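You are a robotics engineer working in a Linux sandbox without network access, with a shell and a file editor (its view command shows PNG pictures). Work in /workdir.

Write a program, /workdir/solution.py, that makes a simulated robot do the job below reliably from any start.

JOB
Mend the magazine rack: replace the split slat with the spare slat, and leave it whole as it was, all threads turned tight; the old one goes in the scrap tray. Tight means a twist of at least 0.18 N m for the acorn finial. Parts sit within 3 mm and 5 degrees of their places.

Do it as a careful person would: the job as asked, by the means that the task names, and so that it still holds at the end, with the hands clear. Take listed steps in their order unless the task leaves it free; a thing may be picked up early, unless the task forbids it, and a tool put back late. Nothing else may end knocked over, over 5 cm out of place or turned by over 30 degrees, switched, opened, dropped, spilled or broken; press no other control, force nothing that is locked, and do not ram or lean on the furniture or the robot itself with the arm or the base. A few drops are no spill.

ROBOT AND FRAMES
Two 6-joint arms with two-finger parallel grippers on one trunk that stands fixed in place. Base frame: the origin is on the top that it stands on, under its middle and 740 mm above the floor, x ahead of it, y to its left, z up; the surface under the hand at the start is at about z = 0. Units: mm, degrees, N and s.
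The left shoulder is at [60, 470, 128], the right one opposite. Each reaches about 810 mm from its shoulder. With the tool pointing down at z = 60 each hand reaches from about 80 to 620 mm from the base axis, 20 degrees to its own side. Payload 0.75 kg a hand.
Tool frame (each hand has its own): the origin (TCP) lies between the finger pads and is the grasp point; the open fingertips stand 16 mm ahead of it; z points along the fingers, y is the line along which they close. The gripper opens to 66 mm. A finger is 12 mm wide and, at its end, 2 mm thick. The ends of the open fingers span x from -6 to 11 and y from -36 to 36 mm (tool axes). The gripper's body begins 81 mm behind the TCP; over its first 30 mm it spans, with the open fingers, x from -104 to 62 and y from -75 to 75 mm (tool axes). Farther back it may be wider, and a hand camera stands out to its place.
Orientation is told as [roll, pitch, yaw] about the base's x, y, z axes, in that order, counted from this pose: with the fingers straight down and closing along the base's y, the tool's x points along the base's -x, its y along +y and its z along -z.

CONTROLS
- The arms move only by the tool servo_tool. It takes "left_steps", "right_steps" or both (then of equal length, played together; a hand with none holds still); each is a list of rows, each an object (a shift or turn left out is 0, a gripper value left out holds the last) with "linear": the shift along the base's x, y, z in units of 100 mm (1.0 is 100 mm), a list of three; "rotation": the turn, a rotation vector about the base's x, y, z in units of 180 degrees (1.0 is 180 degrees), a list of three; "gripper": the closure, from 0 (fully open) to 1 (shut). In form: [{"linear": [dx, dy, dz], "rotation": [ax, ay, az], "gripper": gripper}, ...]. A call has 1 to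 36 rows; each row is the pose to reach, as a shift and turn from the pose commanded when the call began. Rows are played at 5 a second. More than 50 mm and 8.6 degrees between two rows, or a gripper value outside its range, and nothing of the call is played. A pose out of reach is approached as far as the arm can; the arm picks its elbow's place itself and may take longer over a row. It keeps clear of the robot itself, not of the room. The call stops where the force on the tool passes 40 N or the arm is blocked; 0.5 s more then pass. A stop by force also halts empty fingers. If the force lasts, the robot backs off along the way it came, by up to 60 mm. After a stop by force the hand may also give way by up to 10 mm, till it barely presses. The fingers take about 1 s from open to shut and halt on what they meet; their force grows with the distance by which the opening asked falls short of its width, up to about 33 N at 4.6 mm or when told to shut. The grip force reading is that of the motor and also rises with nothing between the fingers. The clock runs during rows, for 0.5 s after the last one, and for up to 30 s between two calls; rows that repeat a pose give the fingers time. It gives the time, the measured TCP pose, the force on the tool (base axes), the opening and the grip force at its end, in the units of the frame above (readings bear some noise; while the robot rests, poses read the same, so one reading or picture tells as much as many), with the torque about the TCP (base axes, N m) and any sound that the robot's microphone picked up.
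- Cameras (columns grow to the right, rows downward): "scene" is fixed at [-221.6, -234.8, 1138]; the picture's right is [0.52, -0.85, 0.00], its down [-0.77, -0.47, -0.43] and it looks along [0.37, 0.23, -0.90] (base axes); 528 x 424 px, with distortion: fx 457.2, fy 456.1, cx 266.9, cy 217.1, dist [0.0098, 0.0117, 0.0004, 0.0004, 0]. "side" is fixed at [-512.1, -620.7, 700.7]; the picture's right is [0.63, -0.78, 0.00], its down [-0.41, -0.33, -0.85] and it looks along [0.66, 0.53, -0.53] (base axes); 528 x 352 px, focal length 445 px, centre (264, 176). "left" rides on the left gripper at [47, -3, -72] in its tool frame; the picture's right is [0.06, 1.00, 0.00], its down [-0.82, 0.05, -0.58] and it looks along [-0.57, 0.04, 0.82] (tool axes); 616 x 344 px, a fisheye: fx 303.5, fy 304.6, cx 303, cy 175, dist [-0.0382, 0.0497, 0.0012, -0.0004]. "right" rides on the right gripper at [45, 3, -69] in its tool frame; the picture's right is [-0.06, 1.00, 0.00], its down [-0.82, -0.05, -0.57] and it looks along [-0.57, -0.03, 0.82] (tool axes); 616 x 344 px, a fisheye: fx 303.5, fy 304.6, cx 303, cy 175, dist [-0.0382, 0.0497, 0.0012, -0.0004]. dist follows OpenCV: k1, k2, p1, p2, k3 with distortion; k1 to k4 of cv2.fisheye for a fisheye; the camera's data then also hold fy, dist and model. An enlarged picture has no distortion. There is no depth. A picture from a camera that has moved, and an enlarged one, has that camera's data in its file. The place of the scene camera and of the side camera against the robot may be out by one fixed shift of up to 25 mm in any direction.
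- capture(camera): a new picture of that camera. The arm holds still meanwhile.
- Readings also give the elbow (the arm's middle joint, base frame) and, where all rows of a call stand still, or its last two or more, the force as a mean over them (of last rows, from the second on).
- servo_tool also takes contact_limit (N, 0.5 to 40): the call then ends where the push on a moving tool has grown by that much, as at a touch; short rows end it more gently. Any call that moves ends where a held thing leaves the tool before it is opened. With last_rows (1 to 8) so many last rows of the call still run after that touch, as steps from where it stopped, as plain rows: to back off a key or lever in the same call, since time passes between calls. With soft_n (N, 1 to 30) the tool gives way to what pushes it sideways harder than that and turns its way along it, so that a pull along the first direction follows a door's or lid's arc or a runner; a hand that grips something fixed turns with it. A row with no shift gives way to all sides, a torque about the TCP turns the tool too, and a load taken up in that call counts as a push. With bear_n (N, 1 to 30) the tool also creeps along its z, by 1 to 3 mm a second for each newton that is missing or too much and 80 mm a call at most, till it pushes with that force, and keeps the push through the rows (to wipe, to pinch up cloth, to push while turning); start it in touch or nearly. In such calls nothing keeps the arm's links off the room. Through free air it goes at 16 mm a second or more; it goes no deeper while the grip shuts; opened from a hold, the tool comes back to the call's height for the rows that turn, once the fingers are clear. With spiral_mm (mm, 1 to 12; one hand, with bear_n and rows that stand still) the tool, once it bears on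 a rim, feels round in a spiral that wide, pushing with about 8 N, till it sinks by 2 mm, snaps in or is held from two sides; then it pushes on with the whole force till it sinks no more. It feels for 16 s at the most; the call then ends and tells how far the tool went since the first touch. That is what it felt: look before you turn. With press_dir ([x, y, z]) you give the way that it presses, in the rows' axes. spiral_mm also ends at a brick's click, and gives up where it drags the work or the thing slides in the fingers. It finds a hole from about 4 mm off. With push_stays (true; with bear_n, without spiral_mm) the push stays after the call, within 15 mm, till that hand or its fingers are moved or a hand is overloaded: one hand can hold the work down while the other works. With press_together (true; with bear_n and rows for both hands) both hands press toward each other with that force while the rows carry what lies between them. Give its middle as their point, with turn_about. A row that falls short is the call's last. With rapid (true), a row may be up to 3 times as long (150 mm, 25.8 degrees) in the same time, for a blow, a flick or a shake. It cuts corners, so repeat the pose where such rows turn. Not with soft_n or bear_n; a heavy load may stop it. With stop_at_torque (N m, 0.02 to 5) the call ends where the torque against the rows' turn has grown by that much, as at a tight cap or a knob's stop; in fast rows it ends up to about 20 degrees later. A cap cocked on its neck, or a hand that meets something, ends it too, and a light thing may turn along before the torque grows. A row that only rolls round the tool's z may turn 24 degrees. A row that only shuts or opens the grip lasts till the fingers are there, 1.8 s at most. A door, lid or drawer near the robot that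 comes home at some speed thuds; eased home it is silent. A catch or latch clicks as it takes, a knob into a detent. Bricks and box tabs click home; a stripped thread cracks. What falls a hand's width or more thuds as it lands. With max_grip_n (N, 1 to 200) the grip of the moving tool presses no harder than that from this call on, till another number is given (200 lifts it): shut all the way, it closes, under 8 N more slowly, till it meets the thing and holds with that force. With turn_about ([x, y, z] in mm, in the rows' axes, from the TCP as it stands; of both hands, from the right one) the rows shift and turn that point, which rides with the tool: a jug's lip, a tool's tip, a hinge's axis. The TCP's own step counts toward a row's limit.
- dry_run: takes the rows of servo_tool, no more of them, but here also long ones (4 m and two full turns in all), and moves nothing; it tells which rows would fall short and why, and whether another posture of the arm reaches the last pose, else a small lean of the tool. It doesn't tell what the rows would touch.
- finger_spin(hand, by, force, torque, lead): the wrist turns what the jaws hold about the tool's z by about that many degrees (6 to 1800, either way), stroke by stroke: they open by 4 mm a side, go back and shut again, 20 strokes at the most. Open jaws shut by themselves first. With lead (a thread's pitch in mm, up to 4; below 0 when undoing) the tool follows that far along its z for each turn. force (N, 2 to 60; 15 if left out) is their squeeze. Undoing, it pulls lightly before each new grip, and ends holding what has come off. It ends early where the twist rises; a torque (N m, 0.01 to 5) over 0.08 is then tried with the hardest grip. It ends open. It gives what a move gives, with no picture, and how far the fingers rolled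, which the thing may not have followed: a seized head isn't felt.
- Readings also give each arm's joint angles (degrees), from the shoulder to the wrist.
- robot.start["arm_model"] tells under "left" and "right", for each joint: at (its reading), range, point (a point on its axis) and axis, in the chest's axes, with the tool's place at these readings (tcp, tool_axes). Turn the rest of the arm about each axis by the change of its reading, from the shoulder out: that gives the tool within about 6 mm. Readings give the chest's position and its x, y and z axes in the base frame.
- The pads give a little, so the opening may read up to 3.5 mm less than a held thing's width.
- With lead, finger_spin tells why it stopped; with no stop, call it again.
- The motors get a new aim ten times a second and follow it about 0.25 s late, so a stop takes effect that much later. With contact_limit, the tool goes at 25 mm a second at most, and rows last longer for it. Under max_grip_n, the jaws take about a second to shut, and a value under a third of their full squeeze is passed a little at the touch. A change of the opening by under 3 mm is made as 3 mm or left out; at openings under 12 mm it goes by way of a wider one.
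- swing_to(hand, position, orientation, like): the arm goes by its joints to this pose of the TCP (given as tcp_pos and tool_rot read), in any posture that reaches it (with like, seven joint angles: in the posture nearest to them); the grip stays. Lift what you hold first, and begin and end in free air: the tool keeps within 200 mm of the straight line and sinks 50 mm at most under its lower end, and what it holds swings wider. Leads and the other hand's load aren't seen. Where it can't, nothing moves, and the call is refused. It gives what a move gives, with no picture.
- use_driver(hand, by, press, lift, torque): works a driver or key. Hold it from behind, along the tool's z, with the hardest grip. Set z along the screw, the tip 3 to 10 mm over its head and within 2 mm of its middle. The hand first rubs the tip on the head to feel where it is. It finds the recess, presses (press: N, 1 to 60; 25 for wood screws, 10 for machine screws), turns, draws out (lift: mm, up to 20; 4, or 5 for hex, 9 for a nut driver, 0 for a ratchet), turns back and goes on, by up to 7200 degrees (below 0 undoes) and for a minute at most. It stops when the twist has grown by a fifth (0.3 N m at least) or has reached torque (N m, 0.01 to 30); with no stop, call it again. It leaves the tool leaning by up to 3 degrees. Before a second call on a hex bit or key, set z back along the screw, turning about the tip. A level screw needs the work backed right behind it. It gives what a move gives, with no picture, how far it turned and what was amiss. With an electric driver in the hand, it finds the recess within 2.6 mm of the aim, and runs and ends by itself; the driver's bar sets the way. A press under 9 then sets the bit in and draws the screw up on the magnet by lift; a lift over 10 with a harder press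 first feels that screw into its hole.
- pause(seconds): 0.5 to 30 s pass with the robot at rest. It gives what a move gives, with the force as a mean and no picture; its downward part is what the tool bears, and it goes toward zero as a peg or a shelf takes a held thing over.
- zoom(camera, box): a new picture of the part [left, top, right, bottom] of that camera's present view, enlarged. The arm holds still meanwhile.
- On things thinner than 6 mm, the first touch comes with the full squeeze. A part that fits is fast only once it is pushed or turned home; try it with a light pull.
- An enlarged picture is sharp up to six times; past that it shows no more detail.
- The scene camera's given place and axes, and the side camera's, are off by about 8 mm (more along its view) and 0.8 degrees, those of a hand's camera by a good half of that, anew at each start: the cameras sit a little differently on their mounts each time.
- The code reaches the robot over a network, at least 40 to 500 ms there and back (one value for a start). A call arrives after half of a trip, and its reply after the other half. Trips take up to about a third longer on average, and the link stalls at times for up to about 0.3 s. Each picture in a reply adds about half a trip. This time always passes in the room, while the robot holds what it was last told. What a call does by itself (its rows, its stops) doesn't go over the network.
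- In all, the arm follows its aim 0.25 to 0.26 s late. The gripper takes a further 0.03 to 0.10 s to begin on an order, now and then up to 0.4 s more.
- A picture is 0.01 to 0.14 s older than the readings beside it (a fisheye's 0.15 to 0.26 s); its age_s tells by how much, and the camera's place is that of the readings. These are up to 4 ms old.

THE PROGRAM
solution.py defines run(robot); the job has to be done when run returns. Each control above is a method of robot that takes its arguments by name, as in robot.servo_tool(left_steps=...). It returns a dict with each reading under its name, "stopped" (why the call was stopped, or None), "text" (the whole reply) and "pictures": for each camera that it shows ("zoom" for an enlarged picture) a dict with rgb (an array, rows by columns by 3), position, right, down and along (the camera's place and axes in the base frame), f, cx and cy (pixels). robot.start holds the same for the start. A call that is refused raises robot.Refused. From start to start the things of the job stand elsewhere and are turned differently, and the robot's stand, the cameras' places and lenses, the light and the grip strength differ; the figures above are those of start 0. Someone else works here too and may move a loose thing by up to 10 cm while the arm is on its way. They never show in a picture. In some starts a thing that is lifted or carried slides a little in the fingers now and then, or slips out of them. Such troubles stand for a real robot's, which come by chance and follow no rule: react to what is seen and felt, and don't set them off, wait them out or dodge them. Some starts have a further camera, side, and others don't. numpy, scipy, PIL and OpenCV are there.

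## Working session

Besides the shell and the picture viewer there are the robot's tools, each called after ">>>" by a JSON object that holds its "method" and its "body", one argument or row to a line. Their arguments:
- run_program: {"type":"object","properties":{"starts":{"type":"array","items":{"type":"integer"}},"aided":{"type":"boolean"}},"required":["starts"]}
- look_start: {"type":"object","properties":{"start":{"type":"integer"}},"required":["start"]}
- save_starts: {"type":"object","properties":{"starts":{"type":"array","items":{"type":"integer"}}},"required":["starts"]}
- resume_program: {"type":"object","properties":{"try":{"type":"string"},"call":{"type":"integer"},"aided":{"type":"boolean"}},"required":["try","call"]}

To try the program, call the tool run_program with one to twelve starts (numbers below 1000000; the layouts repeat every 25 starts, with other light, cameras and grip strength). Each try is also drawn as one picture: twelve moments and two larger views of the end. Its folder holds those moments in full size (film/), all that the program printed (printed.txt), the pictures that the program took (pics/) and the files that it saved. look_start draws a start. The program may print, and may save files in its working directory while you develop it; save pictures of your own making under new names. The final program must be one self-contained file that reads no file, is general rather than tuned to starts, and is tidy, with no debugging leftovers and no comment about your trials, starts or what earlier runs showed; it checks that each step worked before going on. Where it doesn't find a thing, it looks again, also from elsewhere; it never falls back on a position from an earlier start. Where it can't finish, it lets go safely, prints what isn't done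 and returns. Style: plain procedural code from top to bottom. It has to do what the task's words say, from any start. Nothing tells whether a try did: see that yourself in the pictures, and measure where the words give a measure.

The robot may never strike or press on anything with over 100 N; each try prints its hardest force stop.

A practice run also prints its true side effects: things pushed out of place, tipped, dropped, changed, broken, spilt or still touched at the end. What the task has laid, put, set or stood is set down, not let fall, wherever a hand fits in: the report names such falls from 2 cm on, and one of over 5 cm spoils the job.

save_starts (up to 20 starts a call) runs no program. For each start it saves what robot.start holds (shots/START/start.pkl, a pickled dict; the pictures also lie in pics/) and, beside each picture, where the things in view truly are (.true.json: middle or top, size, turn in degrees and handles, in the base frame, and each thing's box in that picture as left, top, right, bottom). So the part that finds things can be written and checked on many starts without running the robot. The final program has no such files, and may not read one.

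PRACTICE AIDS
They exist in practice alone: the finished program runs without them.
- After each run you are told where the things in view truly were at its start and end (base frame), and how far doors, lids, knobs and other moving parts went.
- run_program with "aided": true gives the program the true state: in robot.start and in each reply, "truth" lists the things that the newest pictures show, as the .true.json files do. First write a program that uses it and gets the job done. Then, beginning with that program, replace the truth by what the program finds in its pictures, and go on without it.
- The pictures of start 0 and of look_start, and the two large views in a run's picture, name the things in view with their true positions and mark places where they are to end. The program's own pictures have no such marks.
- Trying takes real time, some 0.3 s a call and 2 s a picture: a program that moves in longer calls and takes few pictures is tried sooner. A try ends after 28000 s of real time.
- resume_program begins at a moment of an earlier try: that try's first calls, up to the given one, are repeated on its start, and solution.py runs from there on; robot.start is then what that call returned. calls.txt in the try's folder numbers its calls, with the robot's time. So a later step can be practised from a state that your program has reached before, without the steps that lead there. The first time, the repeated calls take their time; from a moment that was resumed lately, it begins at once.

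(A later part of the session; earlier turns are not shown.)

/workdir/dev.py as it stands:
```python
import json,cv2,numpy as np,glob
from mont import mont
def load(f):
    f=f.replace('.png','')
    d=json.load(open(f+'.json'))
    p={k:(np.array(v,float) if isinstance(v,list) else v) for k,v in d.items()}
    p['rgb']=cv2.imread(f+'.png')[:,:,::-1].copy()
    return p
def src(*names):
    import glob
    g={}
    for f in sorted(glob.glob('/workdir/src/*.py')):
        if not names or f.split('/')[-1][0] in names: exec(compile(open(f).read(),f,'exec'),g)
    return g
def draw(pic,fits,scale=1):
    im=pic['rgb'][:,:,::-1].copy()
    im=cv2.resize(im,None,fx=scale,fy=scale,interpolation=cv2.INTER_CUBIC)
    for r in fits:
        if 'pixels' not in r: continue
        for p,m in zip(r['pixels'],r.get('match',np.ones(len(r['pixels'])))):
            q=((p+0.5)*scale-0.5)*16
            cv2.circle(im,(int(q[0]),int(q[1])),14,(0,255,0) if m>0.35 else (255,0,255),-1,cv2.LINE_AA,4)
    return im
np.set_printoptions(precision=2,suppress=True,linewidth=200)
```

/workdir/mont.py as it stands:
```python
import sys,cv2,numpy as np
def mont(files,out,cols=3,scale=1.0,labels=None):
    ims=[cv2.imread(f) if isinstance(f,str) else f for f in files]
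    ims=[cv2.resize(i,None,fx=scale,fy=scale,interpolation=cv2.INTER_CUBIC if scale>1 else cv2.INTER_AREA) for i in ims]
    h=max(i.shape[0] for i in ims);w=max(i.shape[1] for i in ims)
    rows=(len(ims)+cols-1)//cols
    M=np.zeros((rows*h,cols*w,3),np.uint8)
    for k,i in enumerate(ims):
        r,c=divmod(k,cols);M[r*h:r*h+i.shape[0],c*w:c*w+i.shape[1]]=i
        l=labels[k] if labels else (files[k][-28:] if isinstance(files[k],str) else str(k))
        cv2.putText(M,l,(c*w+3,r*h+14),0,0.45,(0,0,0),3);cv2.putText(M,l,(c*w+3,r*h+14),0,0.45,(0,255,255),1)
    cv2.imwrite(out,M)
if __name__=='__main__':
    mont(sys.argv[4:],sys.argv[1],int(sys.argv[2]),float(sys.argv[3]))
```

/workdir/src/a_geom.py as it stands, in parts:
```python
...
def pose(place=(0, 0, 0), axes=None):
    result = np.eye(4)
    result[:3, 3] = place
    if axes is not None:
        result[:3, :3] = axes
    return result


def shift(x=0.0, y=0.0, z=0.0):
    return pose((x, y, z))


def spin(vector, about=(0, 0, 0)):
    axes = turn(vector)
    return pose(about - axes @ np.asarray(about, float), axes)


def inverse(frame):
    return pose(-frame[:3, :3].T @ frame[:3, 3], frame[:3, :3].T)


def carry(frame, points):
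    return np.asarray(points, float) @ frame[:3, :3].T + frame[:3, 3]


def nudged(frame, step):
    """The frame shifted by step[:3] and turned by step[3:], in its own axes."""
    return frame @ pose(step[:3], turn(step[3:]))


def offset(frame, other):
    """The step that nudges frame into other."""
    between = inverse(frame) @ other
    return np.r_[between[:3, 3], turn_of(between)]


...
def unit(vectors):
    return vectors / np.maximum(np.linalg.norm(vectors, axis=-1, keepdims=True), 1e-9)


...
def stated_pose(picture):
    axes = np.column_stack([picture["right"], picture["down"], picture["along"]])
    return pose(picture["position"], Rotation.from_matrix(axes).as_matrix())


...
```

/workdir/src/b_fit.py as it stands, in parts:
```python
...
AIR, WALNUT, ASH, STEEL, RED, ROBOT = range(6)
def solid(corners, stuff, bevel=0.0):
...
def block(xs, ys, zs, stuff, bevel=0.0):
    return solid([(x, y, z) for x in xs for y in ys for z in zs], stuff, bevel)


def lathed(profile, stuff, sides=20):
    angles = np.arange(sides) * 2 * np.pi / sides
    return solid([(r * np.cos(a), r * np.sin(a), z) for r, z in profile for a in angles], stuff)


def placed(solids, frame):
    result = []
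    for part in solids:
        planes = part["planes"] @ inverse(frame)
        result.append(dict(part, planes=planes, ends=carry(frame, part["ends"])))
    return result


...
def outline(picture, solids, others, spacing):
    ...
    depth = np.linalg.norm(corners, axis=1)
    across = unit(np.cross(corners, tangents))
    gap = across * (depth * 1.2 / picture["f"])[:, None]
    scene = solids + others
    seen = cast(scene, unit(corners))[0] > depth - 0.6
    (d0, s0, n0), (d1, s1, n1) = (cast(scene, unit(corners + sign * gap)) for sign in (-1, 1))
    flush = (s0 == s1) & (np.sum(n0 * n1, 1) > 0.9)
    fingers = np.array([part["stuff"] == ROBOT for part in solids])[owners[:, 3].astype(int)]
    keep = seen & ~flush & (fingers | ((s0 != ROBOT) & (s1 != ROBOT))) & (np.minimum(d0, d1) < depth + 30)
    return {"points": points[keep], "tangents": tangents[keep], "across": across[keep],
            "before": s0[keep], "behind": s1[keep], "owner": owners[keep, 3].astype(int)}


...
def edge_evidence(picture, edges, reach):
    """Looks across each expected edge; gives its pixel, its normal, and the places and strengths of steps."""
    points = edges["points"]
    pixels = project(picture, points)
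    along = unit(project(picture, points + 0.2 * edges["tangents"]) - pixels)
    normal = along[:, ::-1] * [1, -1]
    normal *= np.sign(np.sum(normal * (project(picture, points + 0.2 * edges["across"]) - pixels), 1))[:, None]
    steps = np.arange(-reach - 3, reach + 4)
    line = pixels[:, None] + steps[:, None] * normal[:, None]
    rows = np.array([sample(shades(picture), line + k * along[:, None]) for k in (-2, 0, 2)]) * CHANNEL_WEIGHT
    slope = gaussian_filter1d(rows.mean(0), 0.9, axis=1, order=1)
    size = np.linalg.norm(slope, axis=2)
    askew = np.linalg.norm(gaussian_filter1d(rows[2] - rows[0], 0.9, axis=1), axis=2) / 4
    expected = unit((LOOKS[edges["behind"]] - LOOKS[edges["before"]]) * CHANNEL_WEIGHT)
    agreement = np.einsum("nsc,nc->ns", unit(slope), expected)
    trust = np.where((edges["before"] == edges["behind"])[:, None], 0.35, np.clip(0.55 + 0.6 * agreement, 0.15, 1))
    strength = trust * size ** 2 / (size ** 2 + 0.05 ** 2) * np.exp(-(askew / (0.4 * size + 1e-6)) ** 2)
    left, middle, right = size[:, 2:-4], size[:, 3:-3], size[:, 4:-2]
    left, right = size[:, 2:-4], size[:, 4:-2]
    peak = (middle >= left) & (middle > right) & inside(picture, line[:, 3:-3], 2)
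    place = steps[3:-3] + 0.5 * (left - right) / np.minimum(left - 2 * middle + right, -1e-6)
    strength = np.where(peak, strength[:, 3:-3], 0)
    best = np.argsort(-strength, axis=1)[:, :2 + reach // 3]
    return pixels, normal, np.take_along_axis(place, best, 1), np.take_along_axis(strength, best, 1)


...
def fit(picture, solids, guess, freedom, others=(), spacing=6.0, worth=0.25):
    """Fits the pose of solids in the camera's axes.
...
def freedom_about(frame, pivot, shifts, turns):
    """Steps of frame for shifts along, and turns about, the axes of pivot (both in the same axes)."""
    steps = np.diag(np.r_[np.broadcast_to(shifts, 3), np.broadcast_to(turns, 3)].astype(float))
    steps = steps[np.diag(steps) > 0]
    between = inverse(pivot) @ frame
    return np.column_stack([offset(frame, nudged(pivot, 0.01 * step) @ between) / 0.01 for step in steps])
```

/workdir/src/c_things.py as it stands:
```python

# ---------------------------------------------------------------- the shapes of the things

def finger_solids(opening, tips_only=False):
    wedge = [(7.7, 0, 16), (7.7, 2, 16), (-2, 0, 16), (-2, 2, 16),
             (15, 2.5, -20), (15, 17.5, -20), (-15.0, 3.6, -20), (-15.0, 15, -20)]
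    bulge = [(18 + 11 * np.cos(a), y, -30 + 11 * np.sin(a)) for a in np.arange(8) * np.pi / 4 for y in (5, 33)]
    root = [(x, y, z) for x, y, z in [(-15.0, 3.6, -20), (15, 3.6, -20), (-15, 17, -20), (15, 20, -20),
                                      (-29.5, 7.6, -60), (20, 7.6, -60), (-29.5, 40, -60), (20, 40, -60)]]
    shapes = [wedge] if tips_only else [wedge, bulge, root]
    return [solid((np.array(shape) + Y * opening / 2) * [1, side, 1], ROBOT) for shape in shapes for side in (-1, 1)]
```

```bash
cd /workdir; cat >> src/c_things.py <<'E'

# A slat's frame has its origin in the middle, y along it and z up; so has the rail's.
SLAT = [block((-6, 6), (-112, 112), (-9.4, 9.4), ASH, 0.6)] + [
    block((-6, 6), (side * 112, side * 130), (-12.4, 12.4), ASH, 0.6) for side in (-1, 1)]
RAIL = [block((-16, 16), (-156, 156), (-8, 8), WALNUT, 1.3)]
# A finial's frame has its origin in the middle of its foot.
FINIAL = [lathed([(10, 0), (10, 4), (7.5, 8)], WALNUT, 16),
          lathed([(7.5, 8), (13.5, 13), (14, 18), (13, 28), (9, 34.5), (3, 38)], WALNUT, 16)]

# The rack's frame has its origin on the bench, under the middle of the side that comes apart; x points
# to the other side.
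DEPTH, POST_Y, POST_TOP, RAIL_TOP, SLAT_FLOOR, SLAT_HEIGHT = 124.0, 136.0, 196.0, 212.0, 44.0, 24.85


def slat_seat(level):
    return shift(z=SLAT_FLOOR + (level + 0.5) * SLAT_HEIGHT)


def rack_solids(slats=6, rail=True, finials=(-1, 1)):
    parts = [block((7, DEPTH - 7), (-126, 126), (18, 24), ASH)]
    for x in (0, DEPTH):
        parts.append(block((x - 7, x + 7), (-122, 122), (18, 44), WALNUT, 1.3))
    for side in (-1, 1):
        y = side * POST_Y
        parts += [block((x - 14, x + 14), (y - 14, y + 14), (0, POST_TOP), WALNUT, 1.3) for x in (0, DEPTH)]
        parts += [block((14, DEPTH - 14), (y - 7, y + 7), zs, WALNUT, 1.3) for zs in ((18, 44), (156, 182))]
        parts.append(block((DEPTH / 2 - 20, DEPTH / 2 + 20), (y - 4, y + 4), (44, 156), ASH, 0.5))
        parts += placed(FINIAL, shift(DEPTH, y, RAIL_TOP))
        if side in finials:
            parts += placed(FINIAL, shift(0, y, RAIL_TOP))
    parts += placed(RAIL, shift(DEPTH, 0, POST_TOP + 8))
    for x, count in ((0, slats), (DEPTH, 6)):
        parts.append(block((x - 6, x + 6), (-122, 122), (47, SLAT_FLOOR + count * SLAT_HEIGHT - 3), ASH, 0.6))
    if rail:
        parts += placed(RAIL, shift(z=POST_TOP + 8))
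    return parts

E
python3 - <<'E'
import re
s=open('/workdir/src/b_fit.py').read()
s=s.replace('''(fingers | ((s0 != ROBOT) & (s1 != ROBOT)))''','''np.where(fingers, s0 != s1, (s0 != ROBOT) & (s1 != ROBOT))''')
s=s.replace('''    left, middle, right = size[:, 2:-4], size[:, 3:-3], size[:, 4:-2]
    left, right = size[:, 2:-4], size[:, 4:-2]
''','''    left, middle, right = size[:, 2:-4], size[:, 3:-3], size[:, 4:-2]
''')
open('/workdir/src/b_fit.py','w').write(s)
E
cat > t5.py <<'E'
from dev import *
import pickle,time
globals().update(src('a','b','c'))
def tcp(read,h): return pose(read[h+'_tcp_pos'],Rotation.from_euler('xyz',read[h+'_tool_rot'],degrees=True).as_matrix()@FINGERS_DOWN)
ims=[];dv=[]
for s in range(40):
    st=pickle.load(open(f'shots/{s}/start.pkl','rb'))
    for h in('left','right'):
        p=st['pictures'][h];M=inverse(tcp(st,h))@stated_pose(p);G=inverse(M)
        F=finger_solids(st[h+'_opening'])
        r=fit(p,F[:2],G,freedom_about(G,np.eye(4),(4,4,8),.5),placed(F[2:],G),spacing=3)
        d=offset(M,inverse(r['pose']));dv.append(np.r_[d,r['share']])
        if r['share']<0.6 or s==5: print(s,h,d,r['share']);ims.append(draw(p,[r]))
dv=np.array(dv);print(dv.mean(0),dv.std(0),np.abs(dv).max(0));print(dv[:6])
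mont(ims[:6],'v/a.png',2)
E
python3 t5.py
```

```text
5 left [-1.95 -3.29 -5.63  0.06  0.12 -0.2 ] 0.6680922920463088
5 right [ 3.43  5.75  7.06 -0.12 -0.09  0.14] 0.8608600812703499
[ 0.08  0.08 -0.03 -0.02 -0.04  0.07  0.77] [2.53 2.69 5.62 0.15 0.17 0.28 0.07] [ 7.19  7.   14.33  0.5   0.41  0.65  0.9 ]
[[ -0.93  -1.55  -2.4   -0.09  -0.2    0.53   0.69]
 [  1.29  -1.72 -14.33  -0.31  -0.31   0.16   0.7 ]
 [ -4.6    0.09   4.34   0.04  -0.07   0.63   0.72]
 [  0.6    0.99   0.57  -0.09   0.04   0.52   0.83]
 [  1.21  -3.46 -13.45   0.03   0.11  -0.07   0.62]
 [  4.31   1.72   1.78   0.11  -0.2    0.65   0.8 ]]
```

View /workdir/v/a.png

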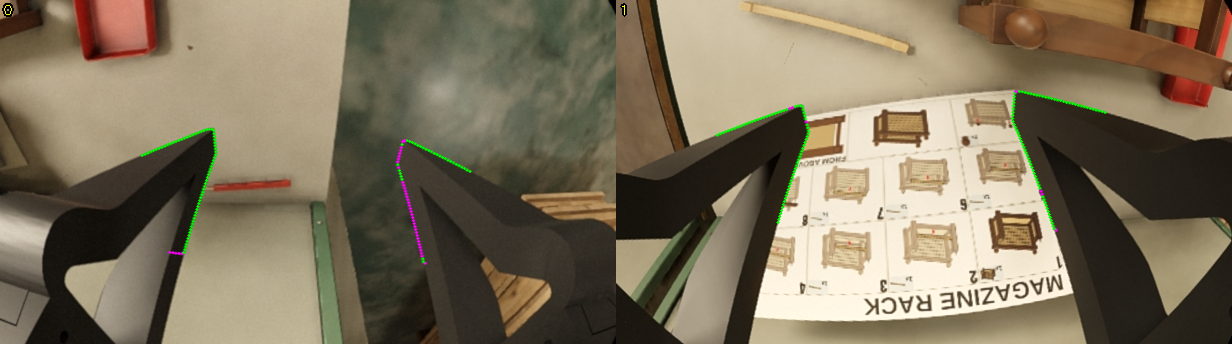

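```bash
cd /workdir; python3 - <<'E'
s=open('/workdir/src/c_things.py').read()
a=s.index('def finger_solids');b=s.index("# A slat's frame")
s=s[:a]+'''def finger_solids(opening):
    """The two blades of a gripper in its tool frame, then the bulges and roots behind them."""
    blade = [(7.7, 0, 16), (7.7, 2, 16), (-2, 0, 16), (-2, 2, 16), (15, 3.6, -20), (15, 17.5, -20),
             (-29.5, 7.7, -60), (-29.5, 25, -60), (15, 7.7, -60)]
    bulge = [(18 + 11 * np.cos(a), y, -30 + 11 * np.sin(a)) for a in np.arange(8) * np.pi / 4 for y in (5, 33)]
    root = [(x, y, z) for x in (-20, 20) for y, z in ((12, -25), (20, -25), (12, -60), (40, -60))]
    return [solid((np.array(shape) + Y * opening / 2) * [1, side, 1], ROBOT)
            for shape in (blade, bulge, root) for side in (-1, 1)]


'''+s[b:]
open('/workdir/src/c_things.py','w').write(s)
E
cat > t6.py <<'E'
from dev import *
import pickle,time
globals().update(src('a','b','c'))
def tcp(read,h): return pose(read[h+'_tcp_pos'],Rotation.from_euler('xyz',read[h+'_tool_rot'],degrees=True).as_matrix()@FINGERS_DOWN)
S=rack_solids();Tr=shift(78,-50,0);out=[];ims=[]
for s in (0,2,14):
    D,st=pickle.load(open(f'runs/008_start{s}/data.pkl','rb'))
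    for h in('left','right'):
        p=st['pictures'][h];M=inverse(tcp(st,h))@stated_pose(p);G=inverse(M)
        F=finger_solids(st[h+'_opening'])
        r=fit(p,F[:2],G,freedom_about(G,np.eye(4),(4,4,8),.5),placed(F[2:],G),spacing=3)
        M=inverse(r['pose']);F=placed(F,inverse(M));E=np.eye(4);first=True
        for d in D:
            if d['h']!=h or d['tag']!='rack':continue
            T=tcp(d['read'],h);G=inverse(T@E@M)@Tr;t=time.time()
            r=fit(d['pic'],S,G,freedom_about(G,inverse(M),6 if first else 4,3 if first else 1.5),F)
            Tt=Tr@inverse(r['pose'])@inverse(M)
            if r['share']>0.45: E=inverse(T)@Tt;first=False
            if s==0 or r['share']<0.5: print(s,h,'%.2f %d'%(r['share'],r['count']),Tt[:3,3]-T[:3,3],offset(T,Tt)[3:],np.array(d['read'][h+'_joint angles']),np.sqrt(np.diag(r['cover']))[:3],'%.2f'%(time.time()-t))
            if r['share']<0.5: ims.append(draw(d['pic'],[r]))
            out.append(dict(s=s,h=h,T=T,Tt=Tt,M=M,q=np.array(d['read'][h+'_joint angles']),F=np.array(d['read'][h+'_contact_force']),Tq=np.array(d['read'][h+'_wrist_torque']),share=r['share'],model=st['arm_model'][h],chest=st['chest position'],cmd=d['cmd']))
pickle.dump(out,open('cal.pkl','wb'))
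if ims: mont(ims[:6],'v/a.png',2)
E
python3 t6.py
```

```text
0 left 0.47 194 [ 1.36  1.88 -0.24] [ 0.97 -0.35  0.99] [ 40.5 -11.5   0.   86.9  17.   98.7 -51.9] [0.47 0.76 0.69] 0.22
0 left 0.54 241 [ 2.38  2.84 -0.34] [ 0.92 -0.52  1.16] [ 61.4   6.6   0.   69.2   2.7  96.5 -53. ] [0.36 0.42 0.47] 0.20
0 left 0.47 248 [3.31 3.68 0.34] [ 1.11 -0.34  1.15] [ 65.9  11.9   0.   60.8  -0.8 100.7 -32.9] [0.33 0.38 0.44] 0.24
0 left 0.52 233 [3.25 2.42 0.76] [ 0.88 -0.51  1.41] [ 60.1  23.5   0.   35.3  13.4 119.3 -59.4] [0.39 0.6  0.48] 0.23
0 left 0.54 208 [3.61 1.83 1.12] [ 1.07 -0.3   1.29] [ 55.9  25.    0.   38.   12.3 105.9 -52.1] [0.42 0.61 0.54] 0.21
0 left 0.53 214 [ 2.15  3.11 -0.38] [0.98 0.04 0.86] [ 60.7 -25.9   0.  100.    2.2  84.6 -22.2] [0.44 0.62 0.52] 0.19
0 left 0.48 229 [2.08 2.8  0.1 ] [ 0.84 -0.38  1.02] [ 52.2  -7.4   0.   82.1  22.3  92.1 -46. ] [0.42 0.67 0.46] 0.19
0 left 0.51 211 [1.72 1.98 0.03] [ 0.81 -0.33  1.3 ] [ 49.8   2.5   0.   67.1   6.6 114.4 -56.9] [0.48 0.66 0.66] 0.19
0 left 0.57 145 [ 1.98  2.25 -0.39] [ 0.8  -0.35  1.38] [ 52.3   2.6   0.   66.3  -5.2 112.9 -49.9] [0.54 1.04 1.04] 0.17
0 left 0.52 203 [ 2.12  1.89 -0.79] [ 0.83 -0.45  0.93] [ 41.8  -9.7   0.   90.3  21.3  81.1 -64.8] [0.46 0.6  0.65] 0.22
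0 left 0.51 266 [3.52 2.48 1.61] [ 0.86 -0.26  1.46] [ 67.   32.4   0.   19.9  -0.9 124.3 -47.7] [0.32 0.49 0.46] 0.26
0 left 0.47 192 [ 1.87  1.73 -0.06] [ 0.8  -0.41  1.1 ] [ 32.1  -8.7   0.   83.5  26.5  98.  -62.8] [0.52 0.77 0.73] 0.21
0 left 0.52 209 [1.94 3.1  0.06] [ 0.94 -0.14  1.1 ] [ 62.5 -14.2   0.   85.9   1.   99.1 -28.2] [0.48 0.61 0.56] 0.18
0 left 0.47 251 [2.99 2.83 1.46] [ 1.02 -0.1   1.25] [ 67.5  19.5   0.   50.7  -0.3 105.9 -35.4] [0.3  0.41 0.37] 0.26
0 left 0.56 239 [ 3.12  2.63 -0.26] [ 0.92 -0.66  1.15] [ 55.7  10.2   0.   60.5  10.1  99.4 -62.8] [0.39 0.5  0.55] 0.23
0 left 0.51 250 [2.34 2.68 0.08] [ 0.9  -0.61  1.34] [ 59.   17.    0.   53.1   9.7 111.  -49.8] [0.35 0.42 0.47] 0.24
0 left 0.52 233 [2.72 3.24 0.28] [ 0.98 -0.35  1.19] [ 59.5  17.7   0.   47.4   4.4 106.4 -40.6] [0.37 0.45 0.54] 0.21
0 left 0.53 243 [ 2.21  3.22 -0.01] [ 0.81 -0.46  1.23] [ 56.6  10.    0.   58.6   9.4 106.7 -48.9] [0.4  0.5  0.55] 0.22
0 left 0.47 179 [2.3  3.37 0.31] [ 0.89 -0.31  1.07] [ 71.2  11.8   0.   60.7  -1.4  92.9 -28.1] [0.45 0.48 0.32] 0.19
0 left 0.51 221 [ 2.48  1.79 -0.03] [ 0.66 -0.73  1.07] [ 38.6  -2.6   0.   77.8  24.  100.3 -76.6] [0.48 0.63 0.63] 0.20
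0 left 0.53 228 [2.85 3.26 1.01] [ 1.01 -0.31  1.06] [ 61.6  18.7   0.   52.2  13.6  98.5 -40.7] [0.37 0.5  0.32] 0.20
0 left 0.49 195 [ 1.81  3.1  -0.62] [ 0.94 -0.43  1.01] [ 54.8  -8.3   0.   86.2   2.7  93.3 -52.3] [0.42 0.62 0.59] 0.21
0 right 0.50 201 [-0.28 -7.79  4.49] [-3.71 -2.77 -3.94] [ 50.9   0.1   0.   77.5  13.   92.6 -53.9] [0.4  0.53 0.36] 0.25
0 right 0.49 200 [-1.1  -4.17  4.67] [-2.88 -3.76 -5.18] [ 24.1 -17.6   0.   91.   13.8 110.5 -68.4] [0.53 0.83 0.58] 0.20
0 right 0.53 211 [ 0.32 -7.94  4.17] [-3.07 -3.34 -5.1 ] [ 49.1   8.    0.   60.8   7.4 107.8 -67.5] [0.44 0.68 0.58] 0.23
0 right 0.50 231 [-2.82 -8.23  2.92] [-4.11 -1.79 -4.14] [ 55.9 -20.9   0.   95.3   9.2  94.2 -37.9] [0.48 0.49 0.35] 0.20
0 right 0.56 227 [ 1.42 -7.16  5.92] [-2.91 -3.66 -5.49] [ 50.2  10.8   0.   64.1   7.5 110.5 -74.5] [0.41 0.64 0.46] 0.21
0 right 0.53 193 [-1.84 -6.06  2.27] [-3.14 -3.22 -5.23] [ 47.8  -4.9   0.   78.   -3.3 109.3 -67.6] [0.46 0.66 0.61] 0.20
0 right 0.51 262 [-1.13 -7.82  4.58] [-3.89 -2.7  -4.69] [ 51.   -4.8   0.   82.2   9.5 102.5 -51.2] [0.38 0.44 0.39] 0.23
0 right 0.50 187 [-0.03 -5.1   5.81] [-2.64 -3.96 -4.13] [ 29.2 -14.1   0.   90.7  24.7  93.8 -72.2] [0.53 0.74 0.54] 0.19
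0 right 0.55 205 [ 0.97 -8.34  5.05] [-2.19 -4.03 -4.62] [ 49.8   8.3   0.   63.4  12.  100.5 -80.6] [0.44 0.89 0.6 ] 0.19
0 right 0.52 230 [ 0.72 -8.45  4.33] [-3.47 -3.05 -5.29] [ 55.5   7.2   0.   64.2   3.8 109.1 -63. ] [0.38 0.67 0.51] 0.20
0 right 0.49 201 [-0.84 -9.33  1.68] [-4.46 -1.4  -4.45] [ 58.3   4.8   0.   70.1  -1.3 100.8 -35. ] [0.35 0.53 0.4 ] 0.21
0 right 0.54 198 [ 0.11 -6.87  7.42] [-2.35 -3.8  -5.34] [ 38.2  -8.6   0.   81.9  23.9 109.  -74.7] [0.52 0.64 0.51] 0.20
0 right 0.48 210 [-3.03 -2.42  3.21] [-3.95 -2.21 -4.  ] [ 36.1 -40.2   0.  111.8  11.9  93.  -44.4] [0.47 0.67 0.46] 0.18
0 right 0.50 268 [-1.21 -8.33  2.84] [-3.58 -2.83 -3.77] [ 57.9 -11.1   0.   90.2   6.8  88.8 -55.8] [0.32 0.41 0.34] 0.25
0 right 0.51 219 [-2.1  -7.39  1.97] [-4.34 -1.63 -4.38] [ 53.   -6.9   0.   84.   -1.7  99.3 -40.6] [0.4  0.5  0.54] 0.21
0 right 0.44 187 [-1.38 -7.29  1.64] [-4.4  -1.28 -3.87] [ 53.2 -15.4   0.   87.9   4.2  91.3 -35.6] [0.44 0.61 0.44] 0.19
0 right 0.52 206 [ 0.56 -8.54  3.53] [-4.   -2.33 -5.03] [ 52.2  10.3   0.   58.    5.5 106.  -51.4] [0.42 0.57 0.47] 0.20
0 right 0.47 207 [-2.76 -4.88  0.59] [-3.32 -3.41 -4.48] [ 44.6 -24.6   0.  100.6  -2.   99.6 -65.4] [0.44 0.65 0.55] 0.20
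0 right 0.51 216 [-3.1  -7.    4.75] [-4.19 -1.16 -4.23] [ 52.7 -19.1   0.   93.   13.2  95.7 -31.3] [0.5  0.56 0.36] 0.20
0 right 0.47 177 [-1.4  -4.76  3.18] [-4.06 -2.28 -5.58] [ 33.5 -12.9   0.   85.5   4.2 115.4 -49.4] [0.52 0.84 0.72] 0.19
0 right 0.52 177 [-1.36 -4.77  2.36] [-3.68 -2.97 -4.65] [ 41.9  -8.9   0.   84.4   0.3 101.9 -60.5] [0.48 0.66 0.68] 0.20
0 right 0.50 191 [ 0.1  -4.58  8.17] [-2.27 -4.03 -4.15] [ 29.7 -18.2   0.   98.4  32.7  91.7 -73.7] [0.61 0.71 0.38] 0.21
2 left 0.43 177 [3.37 4.48 6.45] [-0.94 -0.63 -1.68] [ 40.2 -11.6   0.   86.8  17.2  99.  -52.1] [0.53 0.79 0.78] 0.23
2 left 0.48 224 [1.3  1.52 7.4 ] [-1.06 -0.74 -1.63] [ 61.5   7.1   0.   68.5   2.5  96.7 -52.9] [0.39 0.44 0.52] 0.26
2 left 0.48 247 [0.02 2.6  8.5 ] [-0.71 -0.93 -1.62] [ 65.9  11.9   0.   60.7  -1.1 100.5 -33. ] [0.33 0.38 0.41] 0.25
2 left 0.47 240 [ 3.44 -0.15  7.82] [-1.02 -0.4  -1.53] [ 60.3  23.3   0.   35.7  12.8 118.7 -59.6] [0.4  0.58 0.48] 0.22
2 left 0.50 193 [-2.17  4.93  8.39] [-0.67 -1.   -1.63] [ 61.3 -25.8   0.   99.8   1.6  84.7 -21.5] [0.43 0.63 0.6 ] 0.19
2 left 0.44 195 [2.06 5.08 6.39] [-1.19 -0.75 -1.51] [ 52.4  -7.2   0.   81.9  22.   92.1 -45.8] [0.52 0.77 0.51] 0.19
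2 left 0.49 194 [2.95 0.84 7.13] [-1.09 -0.57 -1.54] [ 49.9   2.8   0.   66.7   6.5 114.3 -57. ] [0.5  0.72 0.73] 0.19
2 left 0.49 189 [2.86 6.   6.62] [-1.13 -0.51 -1.63] [ 42.3  -9.5   0.   90.2  20.6  81.  -64.5] [0.47 0.61 0.7 ] 0.19
2 left 0.48 253 [0.98 0.54 9.93] [-1.12 -0.87 -1.41] [ 66.9  33.5   0.   17.4  -1.2 125.2 -47.9] [0.34 0.43 0.44] 0.20
2 left 0.44 180 [3.   5.34 6.87] [-1.25 -0.31 -1.53] [ 32.2  -9.    0.   84.3  26.4  97.3 -63. ] [0.53 0.78 0.8 ] 0.19
2 left 0.47 200 [-0.86  2.69  8.64] [-0.68 -0.92 -1.55] [ 62.5 -14.6   0.   86.6   0.5  99.1 -28.2] [0.49 0.62 0.61] 0.20
2 left 0.45 242 [0.11 1.88 8.72] [-0.84 -0.84 -1.59] [ 67.4  18.5   0.   52.2  -0.4 105.2 -35.3] [0.31 0.4  0.36] 0.25
2 left 0.50 244 [2.37 1.56 6.78] [-1.07 -0.84 -1.52] [ 59.   16.7   0.   53.5   9.4 110.6 -49.9] [0.37 0.43 0.49] 0.24
2 left 0.48 232 [2.04 2.81 7.34] [-1.06 -0.76 -1.63] [ 56.7  10.    0.   58.7   9.2 106.6 -48.8] [0.41 0.5  0.57] 0.24
2 left 0.49 165 [-1.56  3.67  7.35] [-0.77 -1.09 -1.7 ] [ 71.3  11.4   0.   61.4  -1.7  92.5 -27.9] [0.45 0.51 0.31] 0.16
2 left 0.49 207 [4.89 3.89 5.54] [-1.24 -0.36 -1.62] [ 38.6  -2.5   0.   77.7  24.2 100.2 -76.4] [0.49 0.65 0.68] 0.20
2 left 0.46 199 [1.84 3.24 7.3 ] [-0.87 -0.67 -1.64] [ 61.6  19.2   0.   51.1  13.5  99.1 -40.4] [0.39 0.56 0.33] 0.19
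2 left 0.45 185 [0.64 2.5  8.38] [-1.07 -0.67 -1.64] [ 54.6  -8.7   0.   86.8   2.9  92.8 -52.5] [0.43 0.64 0.63] 0.21
14 left 0.48 198 [-2.9  -4.2   2.48] [-1.1  -2.12 -1.93] [ 40.1 -11.5   0.   86.7  17.2  99.2 -52.3] [0.48 0.72 0.7 ] 0.21
14 left 0.50 190 [-2.58 -3.69  3.59] [-1.43 -1.9  -2.12] [ 42.2  -9.7   0.   90.5  20.9  80.8 -64.2] [0.46 0.61 0.64] 0.20
14 left 0.49 198 [-2.66 -3.43  3.72] [-1.59 -1.8  -1.77] [ 32.5  -8.9   0.   84.   26.4  97.5 -62.3] [0.5  0.75 0.66] 0.18
14 left 0.46 218 [-5.58 -5.74  1.98] [-0.34 -2.28 -1.8 ] [ 67.6  18.3   0.   52.8  -0.6 104.7 -35.3] [0.38 0.43 0.31] 0.23
14 left 0.46 193 [-5.35 -5.77  3.66] [-0.61 -2.2  -1.7 ] [ 61.8  19.8   0.   49.9  13.7  99.8 -40.1] [0.4  0.57 0.33] 0.18
```

```bash
cd /workdir; cat > t7.py <<'E'
from dev import *
import pickle
globals().update(src('a','b','c'))
D=pickle.load(open('cal.pkl','rb'))
J=[0,1,3,4,5,6]
def chain(m,q):
    T=shift(z=128);ax=[];pt=[]
    for j in J:
        a=unit(np.array(m['axis'][j]));p=np.array(m['point'][j])
        ax.append(T[:3,:3]@a);pt.append(carry(T,p));T=T@spin(a*(q[j]-m['at'][j]),p)
    return T@pose(m['tcp'],Rotation.from_matrix(np.array(m['tool_axes']).T).as_matrix()),np.array(ax),np.array(pt)
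def grav(m,q):
    T,ax,pt=chain(m,q)
    ms=[(0.8,(pt[1]+pt[2])/2,1),(0.7,(pt[2]+pt[4])/2,2),(0.9,carry(T,(-10,0,-120)),5)]
    return np.array([sum(w*np.cross(c-pt[j],-Z)@ax[j] for w,c,last in ms if j<=last) for j in range(6)])*9.81e-3
for s in(0,2,14):
  for h in('left','right'):
    d=[x for x in D if x['s']==s and x['h']==h];m=d[0]['model']
    fk=np.array([offset(chain(m,x['q'])[0],x['T']) for x in d])
    G=np.array([grav(m,x['q']) for x in d])
    tau=[]
    for x in d:
        T,ax,pt=chain(m,x['q']);tau.append(np.sum(ax*(np.cross(T[:3,3]-pt,x['F'])/1000+x['Tq']),1))
    tau=np.array(tau)
    print(s,h,'fk',fk.mean(0),fk.std(0))
    for mode in range(3):
        def res(p,raw=False):
            r=[]
            for x,g,t in zip(d,G,tau):
                dq=p[:6]+(mode>0)*p[12:18]*g+(mode>1)*p[18:24]*np.tanh(t/np.array([1,1,1,.1,.1,.05]));q=x['q'].copy();q[J]+=dq
                Tm=nudged(chain(m,q)[0]@inverse(chain(m,x['q'])[0])@x['T'],p[6:12])
                r.append(offset(Tm,x['Tt']))
            r=np.array(r)
            if raw: return r
            return np.r_[(r/[.3,.3,.3,.07,.07,.07]).ravel(),p/np.r_[[1,1,1,3,3,3],[1,1,1,.5,.5,.5],[.1,.2,.3,1,1,1],[.3]*6]]
        p=least_squares(res,np.zeros(24)).x
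        print('   ',mode,'rms',res(p,True).std(0),'off',p[:6],'mount',p[6:12],*((('sag',p[12:18]),) if mode==1 else ()),*((('bl',p[18:]),) if mode==2 else ()))
E
python3 t7.py
```

```text
0 left fk [-0.12  0.    0.06 -0.01  0.01  0.01] [0.24 0.2  0.22 0.06 0.05 0.05]
    0 rms [0.45 0.42 0.46 0.09 0.11 0.07] off [-0.39 -0.26  0.38  0.59  0.13 -1.41] mount [ 1.52  2.48 -0.46  0.44 -0.12  0.02]
    1 rms [0.41 0.41 0.44 0.09 0.1  0.07] off [-0.41 -0.04  0.4   0.57  0.14 -1.41] mount [ 1.59  2.19 -0.56  0.44 -0.14  0.04] ('sag', array([-0.  , -0.03, -0.03, -0.09,  0.09, -0.2 ]))
    2 rms [0.42 0.39 0.44 0.09 0.1  0.07] off [-0.41 -0.04  0.5   0.57  0.13 -1.41] mount [ 1.54  2.21 -0.59  0.44 -0.14  0.04] ('bl', array([ 0.01, -0.03,  0.02, -0.01, -0.01,  0.02]))
0 right fk [ 0.   -0.07 -0.07  0.02  0.01  0.  ] [0.12 0.23 0.23 0.05 0.05 0.03]
    0 rms [0.78 1.33 0.74 0.16 0.15 0.11] off [-1.99 -0.16  0.25  3.84  1.75 -5.66] mount [ 3.69 -2.96 -3.5  -0.49 -0.55 -0.11]
    1 rms [0.72 1.19 0.79 0.16 0.14 0.1 ] off [-1.96  0.18  0.72  3.64  1.56 -5.67] mount [ 4.09 -2.04 -4.17 -0.57 -0.54 -0.12] ('sag', array([-0.  , -0.06, -0.12, -0.98, -0.1 , -1.3 ]))
    2 rms [0.69 1.15 0.76 0.16 0.14 0.11] off [-1.94  0.21  0.52  3.59  1.65 -5.61] mount [ 4.13 -2.13 -3.55 -0.61 -0.59 -0.14] ('bl', array([ 0.15, -0.08,  0.06, -0.02, -0.01,  0.05]))
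2 left fk [-0.01 -0.01  0.15  0.01  0.01 -0.  ] [0.16 0.21 0.25 0.05 0.05 0.04]
    0 rms [0.49 0.4  0.67 0.09 0.1  0.06] off [ 0.25 -0.12  0.19  0.09 -1.09  1.74] mount [ 4.96  0.33 -8.59 -0.36  0.04 -0.08]
    1 rms [0.48 0.4  0.61 0.08 0.1  0.06] off [ 0.26 -0.38 -0.16  0.2  -0.87  1.75] mount [ 4.46  1.09 -8.11 -0.47 -0.06 -0.09] ('sag', array([ 0.  ,  0.04,  0.1 ,  0.68, -0.05, -0.4 ]))
    2 rms [0.48 0.39 0.59 0.08 0.1  0.06] off [ 0.27 -0.36 -0.2   0.21 -0.83  1.77] mount [ 4.54  1.19 -8.11 -0.49 -0.06 -0.09] ('bl', array([ 0.06, -0.01,  0.03,  0.01, -0.04,  0.01]))
2 right fk [ 0.1  -0.12 -0.14  0.02 -0.01  0.02] [0.29 0.22 0.25 0.05 0.04 0.06]
    0 rms [0.84 0.57 0.83 0.13 0.11 0.07] off [-0.11  0.05 -0.09  2.22 -1.37  1.23] mount [ 1.59  3.77 -0.45  0.58  0.1   0.03]
    1 rms [0.74 0.45 0.59 0.12 0.1  0.07] off [-0.13 -0.58  1.09  2.36 -1.51  1.21] mount [ 1.18  2.86 -0.63  0.56  0.21  0.03] ('sag', array([-0.  ,  0.09, -0.23,  0.32, -0.02,  0.51]))
    2 rms [0.74 0.46 0.53 0.12 0.1  0.07] off [-0.13 -0.57  1.29  2.35 -1.55  1.2 ] mount [ 1.12  2.79 -0.79  0.56  0.2   0.03] ('bl', array([ 0.03, -0.05,  0.07, -0.03, -0.05, -0.06]))
14 left fk [ 0.01  0.01 -0.02 -0.02  0.01 -0.02] [0.22 0.17 0.28 0.04 0.05 0.04]
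    0 rms [0.61 0.49 2.   0.27 0.33 0.1 ] off [ 0.38 -0.63  0.7   0.86 -2.41  2.1 ] mount [ 1.06 -2.95 -0.84  0.03 -0.05 -0.25]
    1 rms [0.7  0.43 1.9  0.22 0.26 0.08] off [ 0.37 -0.84 -4.15  0.98 -1.74  2.2 ] mount [ 0.8  -2.48  0.41 -0.1  -0.19 -0.19] ('sag', array([ 0.  ,  0.07,  1.22,  0.72, -1.11, -0.53]))
    2 rms [0.68 0.44 1.88 0.21 0.25 0.08] off [ 0.4  -0.82 -4.27  1.05 -1.64  2.24] mount [ 1.12 -2.13  0.43 -0.17 -0.15 -0.2 ] ('bl', array([ 0.1 ,  0.03,  0.03,  0.01, -0.07, -0.02]))
14 right fk [ 0.03  0.    0.03 -0.02  0.01  0.01] [0.15 0.18 0.32 0.08 0.04 0.04]
    0 rms [0.41 0.44 0.51 0.1  0.11 0.06] off [-0.72 -0.01  0.03  1.04  0.52 -3.56] mount [ 1.5  -1.67 -1.57 -0.41 -0.19 -0.09]
    1 rms [0.37 0.39 0.5  0.1  0.11 0.05] off [-0.7   0.22  0.49  0.98  0.51 -3.58] mount [ 1.72 -1.3  -1.7  -0.41 -0.2  -0.07] ('sag', array([-0.  , -0.04, -0.14, -0.25,  0.06, -0.46]))
    2 rms [0.39 0.37 0.5  0.1  0.1  0.05] off [-0.73  0.22  0.4   1.    0.56 -3.59] mount [ 1.52 -1.34 -1.57 -0.38 -0.22 -0.08] ('bl', array([ 0.03,  0.02, -0.  , -0.05, -0.  ,  0.  ]))
```

```bash
cd /workdir; python3 - <<'E'
s=open('t7.py').read()
s=s.replace("Tm=nudged(chain(m,q)[0]@inverse(chain(m,x['q'])[0])@x['T'],p[6:12])","Tm=nudged(nudged(shift(*m['point'][0]),p[24:30])@inverse(shift(*m['point'][0]))@chain(m,q)[0]@inverse(chain(m,x['q'])[0])@x['T'],p[6:12])")
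s=s.replace("[.3]*6]]","[.3]*6,[5,5,5,1,1,.01]]]").replace("np.zeros(24)","np.zeros(30)").replace("[1,1,1,.5,.5,.5],[.1","[5,5,5,1,1,1],[.1").replace("'mount',p[6:12],","'mount',p[6:12],'base',p[24:],").replace("for mode in range(3)","for mode in range(2)")
s=s.replace("p=least_squares(res,np.zeros(30)).x","p=least_squares(res,np.zeros(30),loss='soft_l1',f_scale=2).x")
s=s.replace("    print(s,h,'fk',fk.mean(0),fk.std(0))","    print(s,h)")
s+="        if mode==1 and res(p,True).std(0).max()>1: print(res(p,True)[np.abs(res(p,True)).max(1)>1.5])\n"
open('t7.py','w').write(s)
E
python3 t7.py
```

```text
0 left
    0 rms [0.31 0.37 0.38 0.08 0.09 0.06] off [-0.09 -0.52  0.46  0.54  0.16 -1.11] mount [ 0.9   0.6  -0.42  0.11 -0.06  0.11] base [1.63 0.78 0.72 0.12 0.41 0.  ]
    1 rms [0.31 0.38 0.38 0.08 0.09 0.06] off [-0.09 -0.55  0.57  0.53  0.14 -1.11] mount [ 0.93  0.52 -0.54  0.12 -0.05  0.1 ] base [1.64 0.77 0.64 0.13 0.42 0.  ] ('sag', array([ 0.  ,  0.  , -0.03, -0.07,  0.  , -0.15]))
0 right
    0 rms [0.44 0.44 0.37 0.11 0.1  0.08] off [-1.15  0.17  0.3   4.01  1.69 -4.51] mount [ 1.46 -0.3  -0.84 -0.28 -0.19 -0.42] base [ 8.03 -2.77  1.14  0.48 -0.18 -0.  ]
    1 rms [0.47 0.39 0.37 0.09 0.09 0.08] off [-1.04 -0.19  0.01  3.98  1.72 -4.39] mount [ 1.33 -0.1  -1.26 -0.24 -0.04 -0.43] base [ 8.79 -1.67  0.43  0.62 -0.11 -0.  ] ('sag', array([-0.  ,  0.05,  0.13, -0.15, -0.45, -0.01]))
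2 left
    0 rms [0.43 0.37 0.53 0.08 0.1  0.07] off [ 0.06 -0.    0.1   0.07 -1.24  1.31] mount [ 4.85  2.34 -8.95 -0.31  0.03 -0.31] base [-4.22  1.29  0.59  0.08  0.08 -0.  ]
    1 rms [0.43 0.37 0.5  0.08 0.1  0.07] off [ 0.06 -0.   -0.32  0.1  -1.15  1.3 ] mount [ 4.76  2.54 -8.87 -0.34  0.01 -0.33] base [-4.18  1.39  0.61  0.08  0.06 -0.  ] ('sag', array([ 0.  ,  0.  ,  0.11,  0.14, -0.24, -0.54]))
2 right
    0 rms [0.38 0.39 0.5  0.11 0.08 0.06] off [-0.65  0.55 -0.32  2.35 -1.71  0.74] mount [ 0.99  0.32 -0.7   0.15  0.08  0.05] base [-5.26 -2.67  0.14 -0.08 -0.37 -0.  ]
    1 rms [0.36 0.37 0.48 0.1  0.08 0.06] off [-0.58  0.35 -0.06  2.32 -1.72  0.77] mount [ 0.83  0.66 -0.52  0.18  0.16  0.06] base [-4.44 -1.62  0.16  0.07 -0.36 -0.  ] ('sag', array([ 0.  ,  0.04, -0.03,  0.07,  0.08,  0.21]))
14 left
    0 rms [0.38 0.44 2.05 0.28 0.33 0.07] off [-0.21  0.04 -0.16  0.78 -2.13  1.5 ] mount [ 0.65 -0.12  0.08  0.07  0.08 -0.25] base [-9.32  0.23  0.07 -0.17  0.21  0.  ]
    1 rms [0.38 0.43 1.99 0.26 0.32 0.06] off [-0.2  -0.02 -0.99  0.74 -2.1   1.5 ] mount [ 0.51 -0.24  0.39  0.08  0.12 -0.25] base [-9.51  0.03  0.09 -0.24  0.24  0.  ] ('sag', array([ 0.  ,  0.02,  0.21, -0.02, -0.04, -0.38]))
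[[-1.1   1.48 -9.32 -1.19 -1.44  0.05]]
14 right
    0 rms [0.31 0.28 0.34 0.07 0.08 0.04] off [-0.32 -0.27 -0.    0.93  0.67 -3.13] mount [ 1.03  0.09 -1.14 -0.11 -0.05 -0.19] base [ 1.4   0.12  0.15  0.04  0.45 -0.  ]
    1 rms [0.33 0.27 0.32 0.07 0.07 0.04] off [-0.27 -0.43  0.02  0.89  0.67 -3.09] mount [ 0.99  0.26 -1.46 -0.1   0.03 -0.19] base [ 1.65  0.66 -0.25  0.11  0.5  -0.  ] ('sag', array([ 0.  ,  0.02,  0.02, -0.15, -0.18,  0.14]))
```

```bash
cd /workdir; python3 t5.py; cat > t8.py <<'E'
from dev import *
import pickle
globals().update(src('a','b','c'))
def tcp(read,h): return pose(read[h+'_tcp_pos'],Rotation.from_euler('xyz',read[h+'_tool_rot'],degrees=True).as_matrix()@FINGERS_DOWN)
ims=[]
for s in(0,2,14):
    D,st=pickle.load(open(f'runs/008_start{s}/data.pkl','rb'));h='left'
    M=inverse(tcp(st,h))@stated_pose(st['pictures'][h]);G=inverse(M)
    for p,op in [(st['pictures'][h],st['left_opening'])]+[(d['pic'],d['read']['left_opening']) for d in D[:8]]:
        F=finger_solids(op)
        r=fit(p,F[:2],G,freedom_about(G,np.eye(4),(4,4,8),.5),placed(F[2:],G),spacing=3)
        print(s,op,offset(M,inverse(r['pose'])),'%.2f'%r['share'])
E
python3 t8.py
```

```text
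5 left [-2.18 -3.34 -5.69  0.02  0.24 -0.18] 0.6717293813917079
5 right [ 3.5   5.67  7.   -0.19 -0.13  0.13] 0.8895109571957874
[ 0.03 -0.04  0.03 -0.1  -0.03  0.07  0.79] [2.62 2.72 5.45 0.2  0.26 0.28 0.08] [ 7.31  7.17 14.46  0.66  0.65  0.64  0.92]
[[ -0.76  -1.62  -2.49  -0.16  -0.28   0.52   0.67]
 [  1.63  -1.93 -14.46  -0.45  -0.47   0.16   0.83]
 [ -4.77   0.18   4.48   0.13   0.01   0.64   0.71]
 [  0.56   0.75   0.48  -0.26   0.07   0.53   0.87]
 [ -1.26  -4.98  -3.8    0.04   0.02   0.04   0.65]
 [  4.73   1.6    1.75   0.03  -0.43   0.61   0.85]]
0 66.1 [-0.76 -1.62 -2.49 -0.16 -0.28  0.52] 0.67
0 66.1 [-0.97 -1.8  -2.25 -0.19 -0.18  0.49] 0.90
0 66.1 [-0.85 -1.87 -2.61 -0.3  -0.31  0.45] 0.92
0 45.8 [-1.05 -1.93 -1.53 -0.16 -0.12  0.4 ] 0.91
0 45.8 [-0.96 -1.91 -2.04 -0.24 -0.23  0.39] 0.94
0 30.1 [-1.16 -1.69 -2.43 -0.12 -0.05  0.33] 0.94
0 30.1 [-1.11 -1.57 -3.19 -0.15 -0.14  0.31] 0.96
0 12.9 [-1.31 -1.8  -1.   -0.01  0.05  0.23] 0.94
0 12.9 [-1.26 -1.43 -2.67  0.01 -0.04  0.24] 0.96
2 66.0 [-1.26 -4.98 -3.8   0.04  0.02  0.04] 0.65
2 66.0 [  0.37  -3.76 -12.92  -0.01   0.49  -0.08] 0.87
2 66.0 [  0.05  -3.69 -13.45  -0.06   0.59  -0.19] 0.87
2 46.0 [  0.57  -3.72 -12.86   0.04   0.4   -0.03] 0.91
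2 46.0 [  0.09  -3.6  -13.51   0.01   0.57  -0.2 ] 0.90
2 30.0 [  0.77  -3.75 -12.69   0.05   0.28   0.01] 0.92
2 30.0 [  0.28  -3.5  -13.57   0.09   0.47  -0.16] 0.91
2 13.0 [  1.03  -3.96 -11.58   0.06   0.13   0.11] 0.93
2 13.0 [  0.87  -3.4  -13.75   0.17   0.15   0.05] 0.92
14 66.0 [-2.74 -2.22 -2.5  -0.12  0.16  0.29] 0.71
14 66.0 [-2.91 -2.31 -2.3  -0.12  0.25  0.28] 0.88
14 66.0 [-3.09 -2.31 -2.66 -0.17  0.28  0.2 ] 0.90
14 46.0 [-2.89 -2.27 -2.35 -0.08  0.25  0.25] 0.92
14 46.0 [-3.19 -2.19 -2.84 -0.11  0.34  0.15] 0.94
14 30.0 [-2.87 -2.1  -2.55 -0.    0.24  0.24] 0.93
14 30.0 [-3.19 -1.98 -3.23 -0.02  0.35  0.14] 0.95
14 12.8 [-2.67 -2.27 -1.09  0.06  0.14  0.31] 0.93
14 12.8 [-2.86 -1.8  -2.76  0.16  0.17  0.25] 0.96
```

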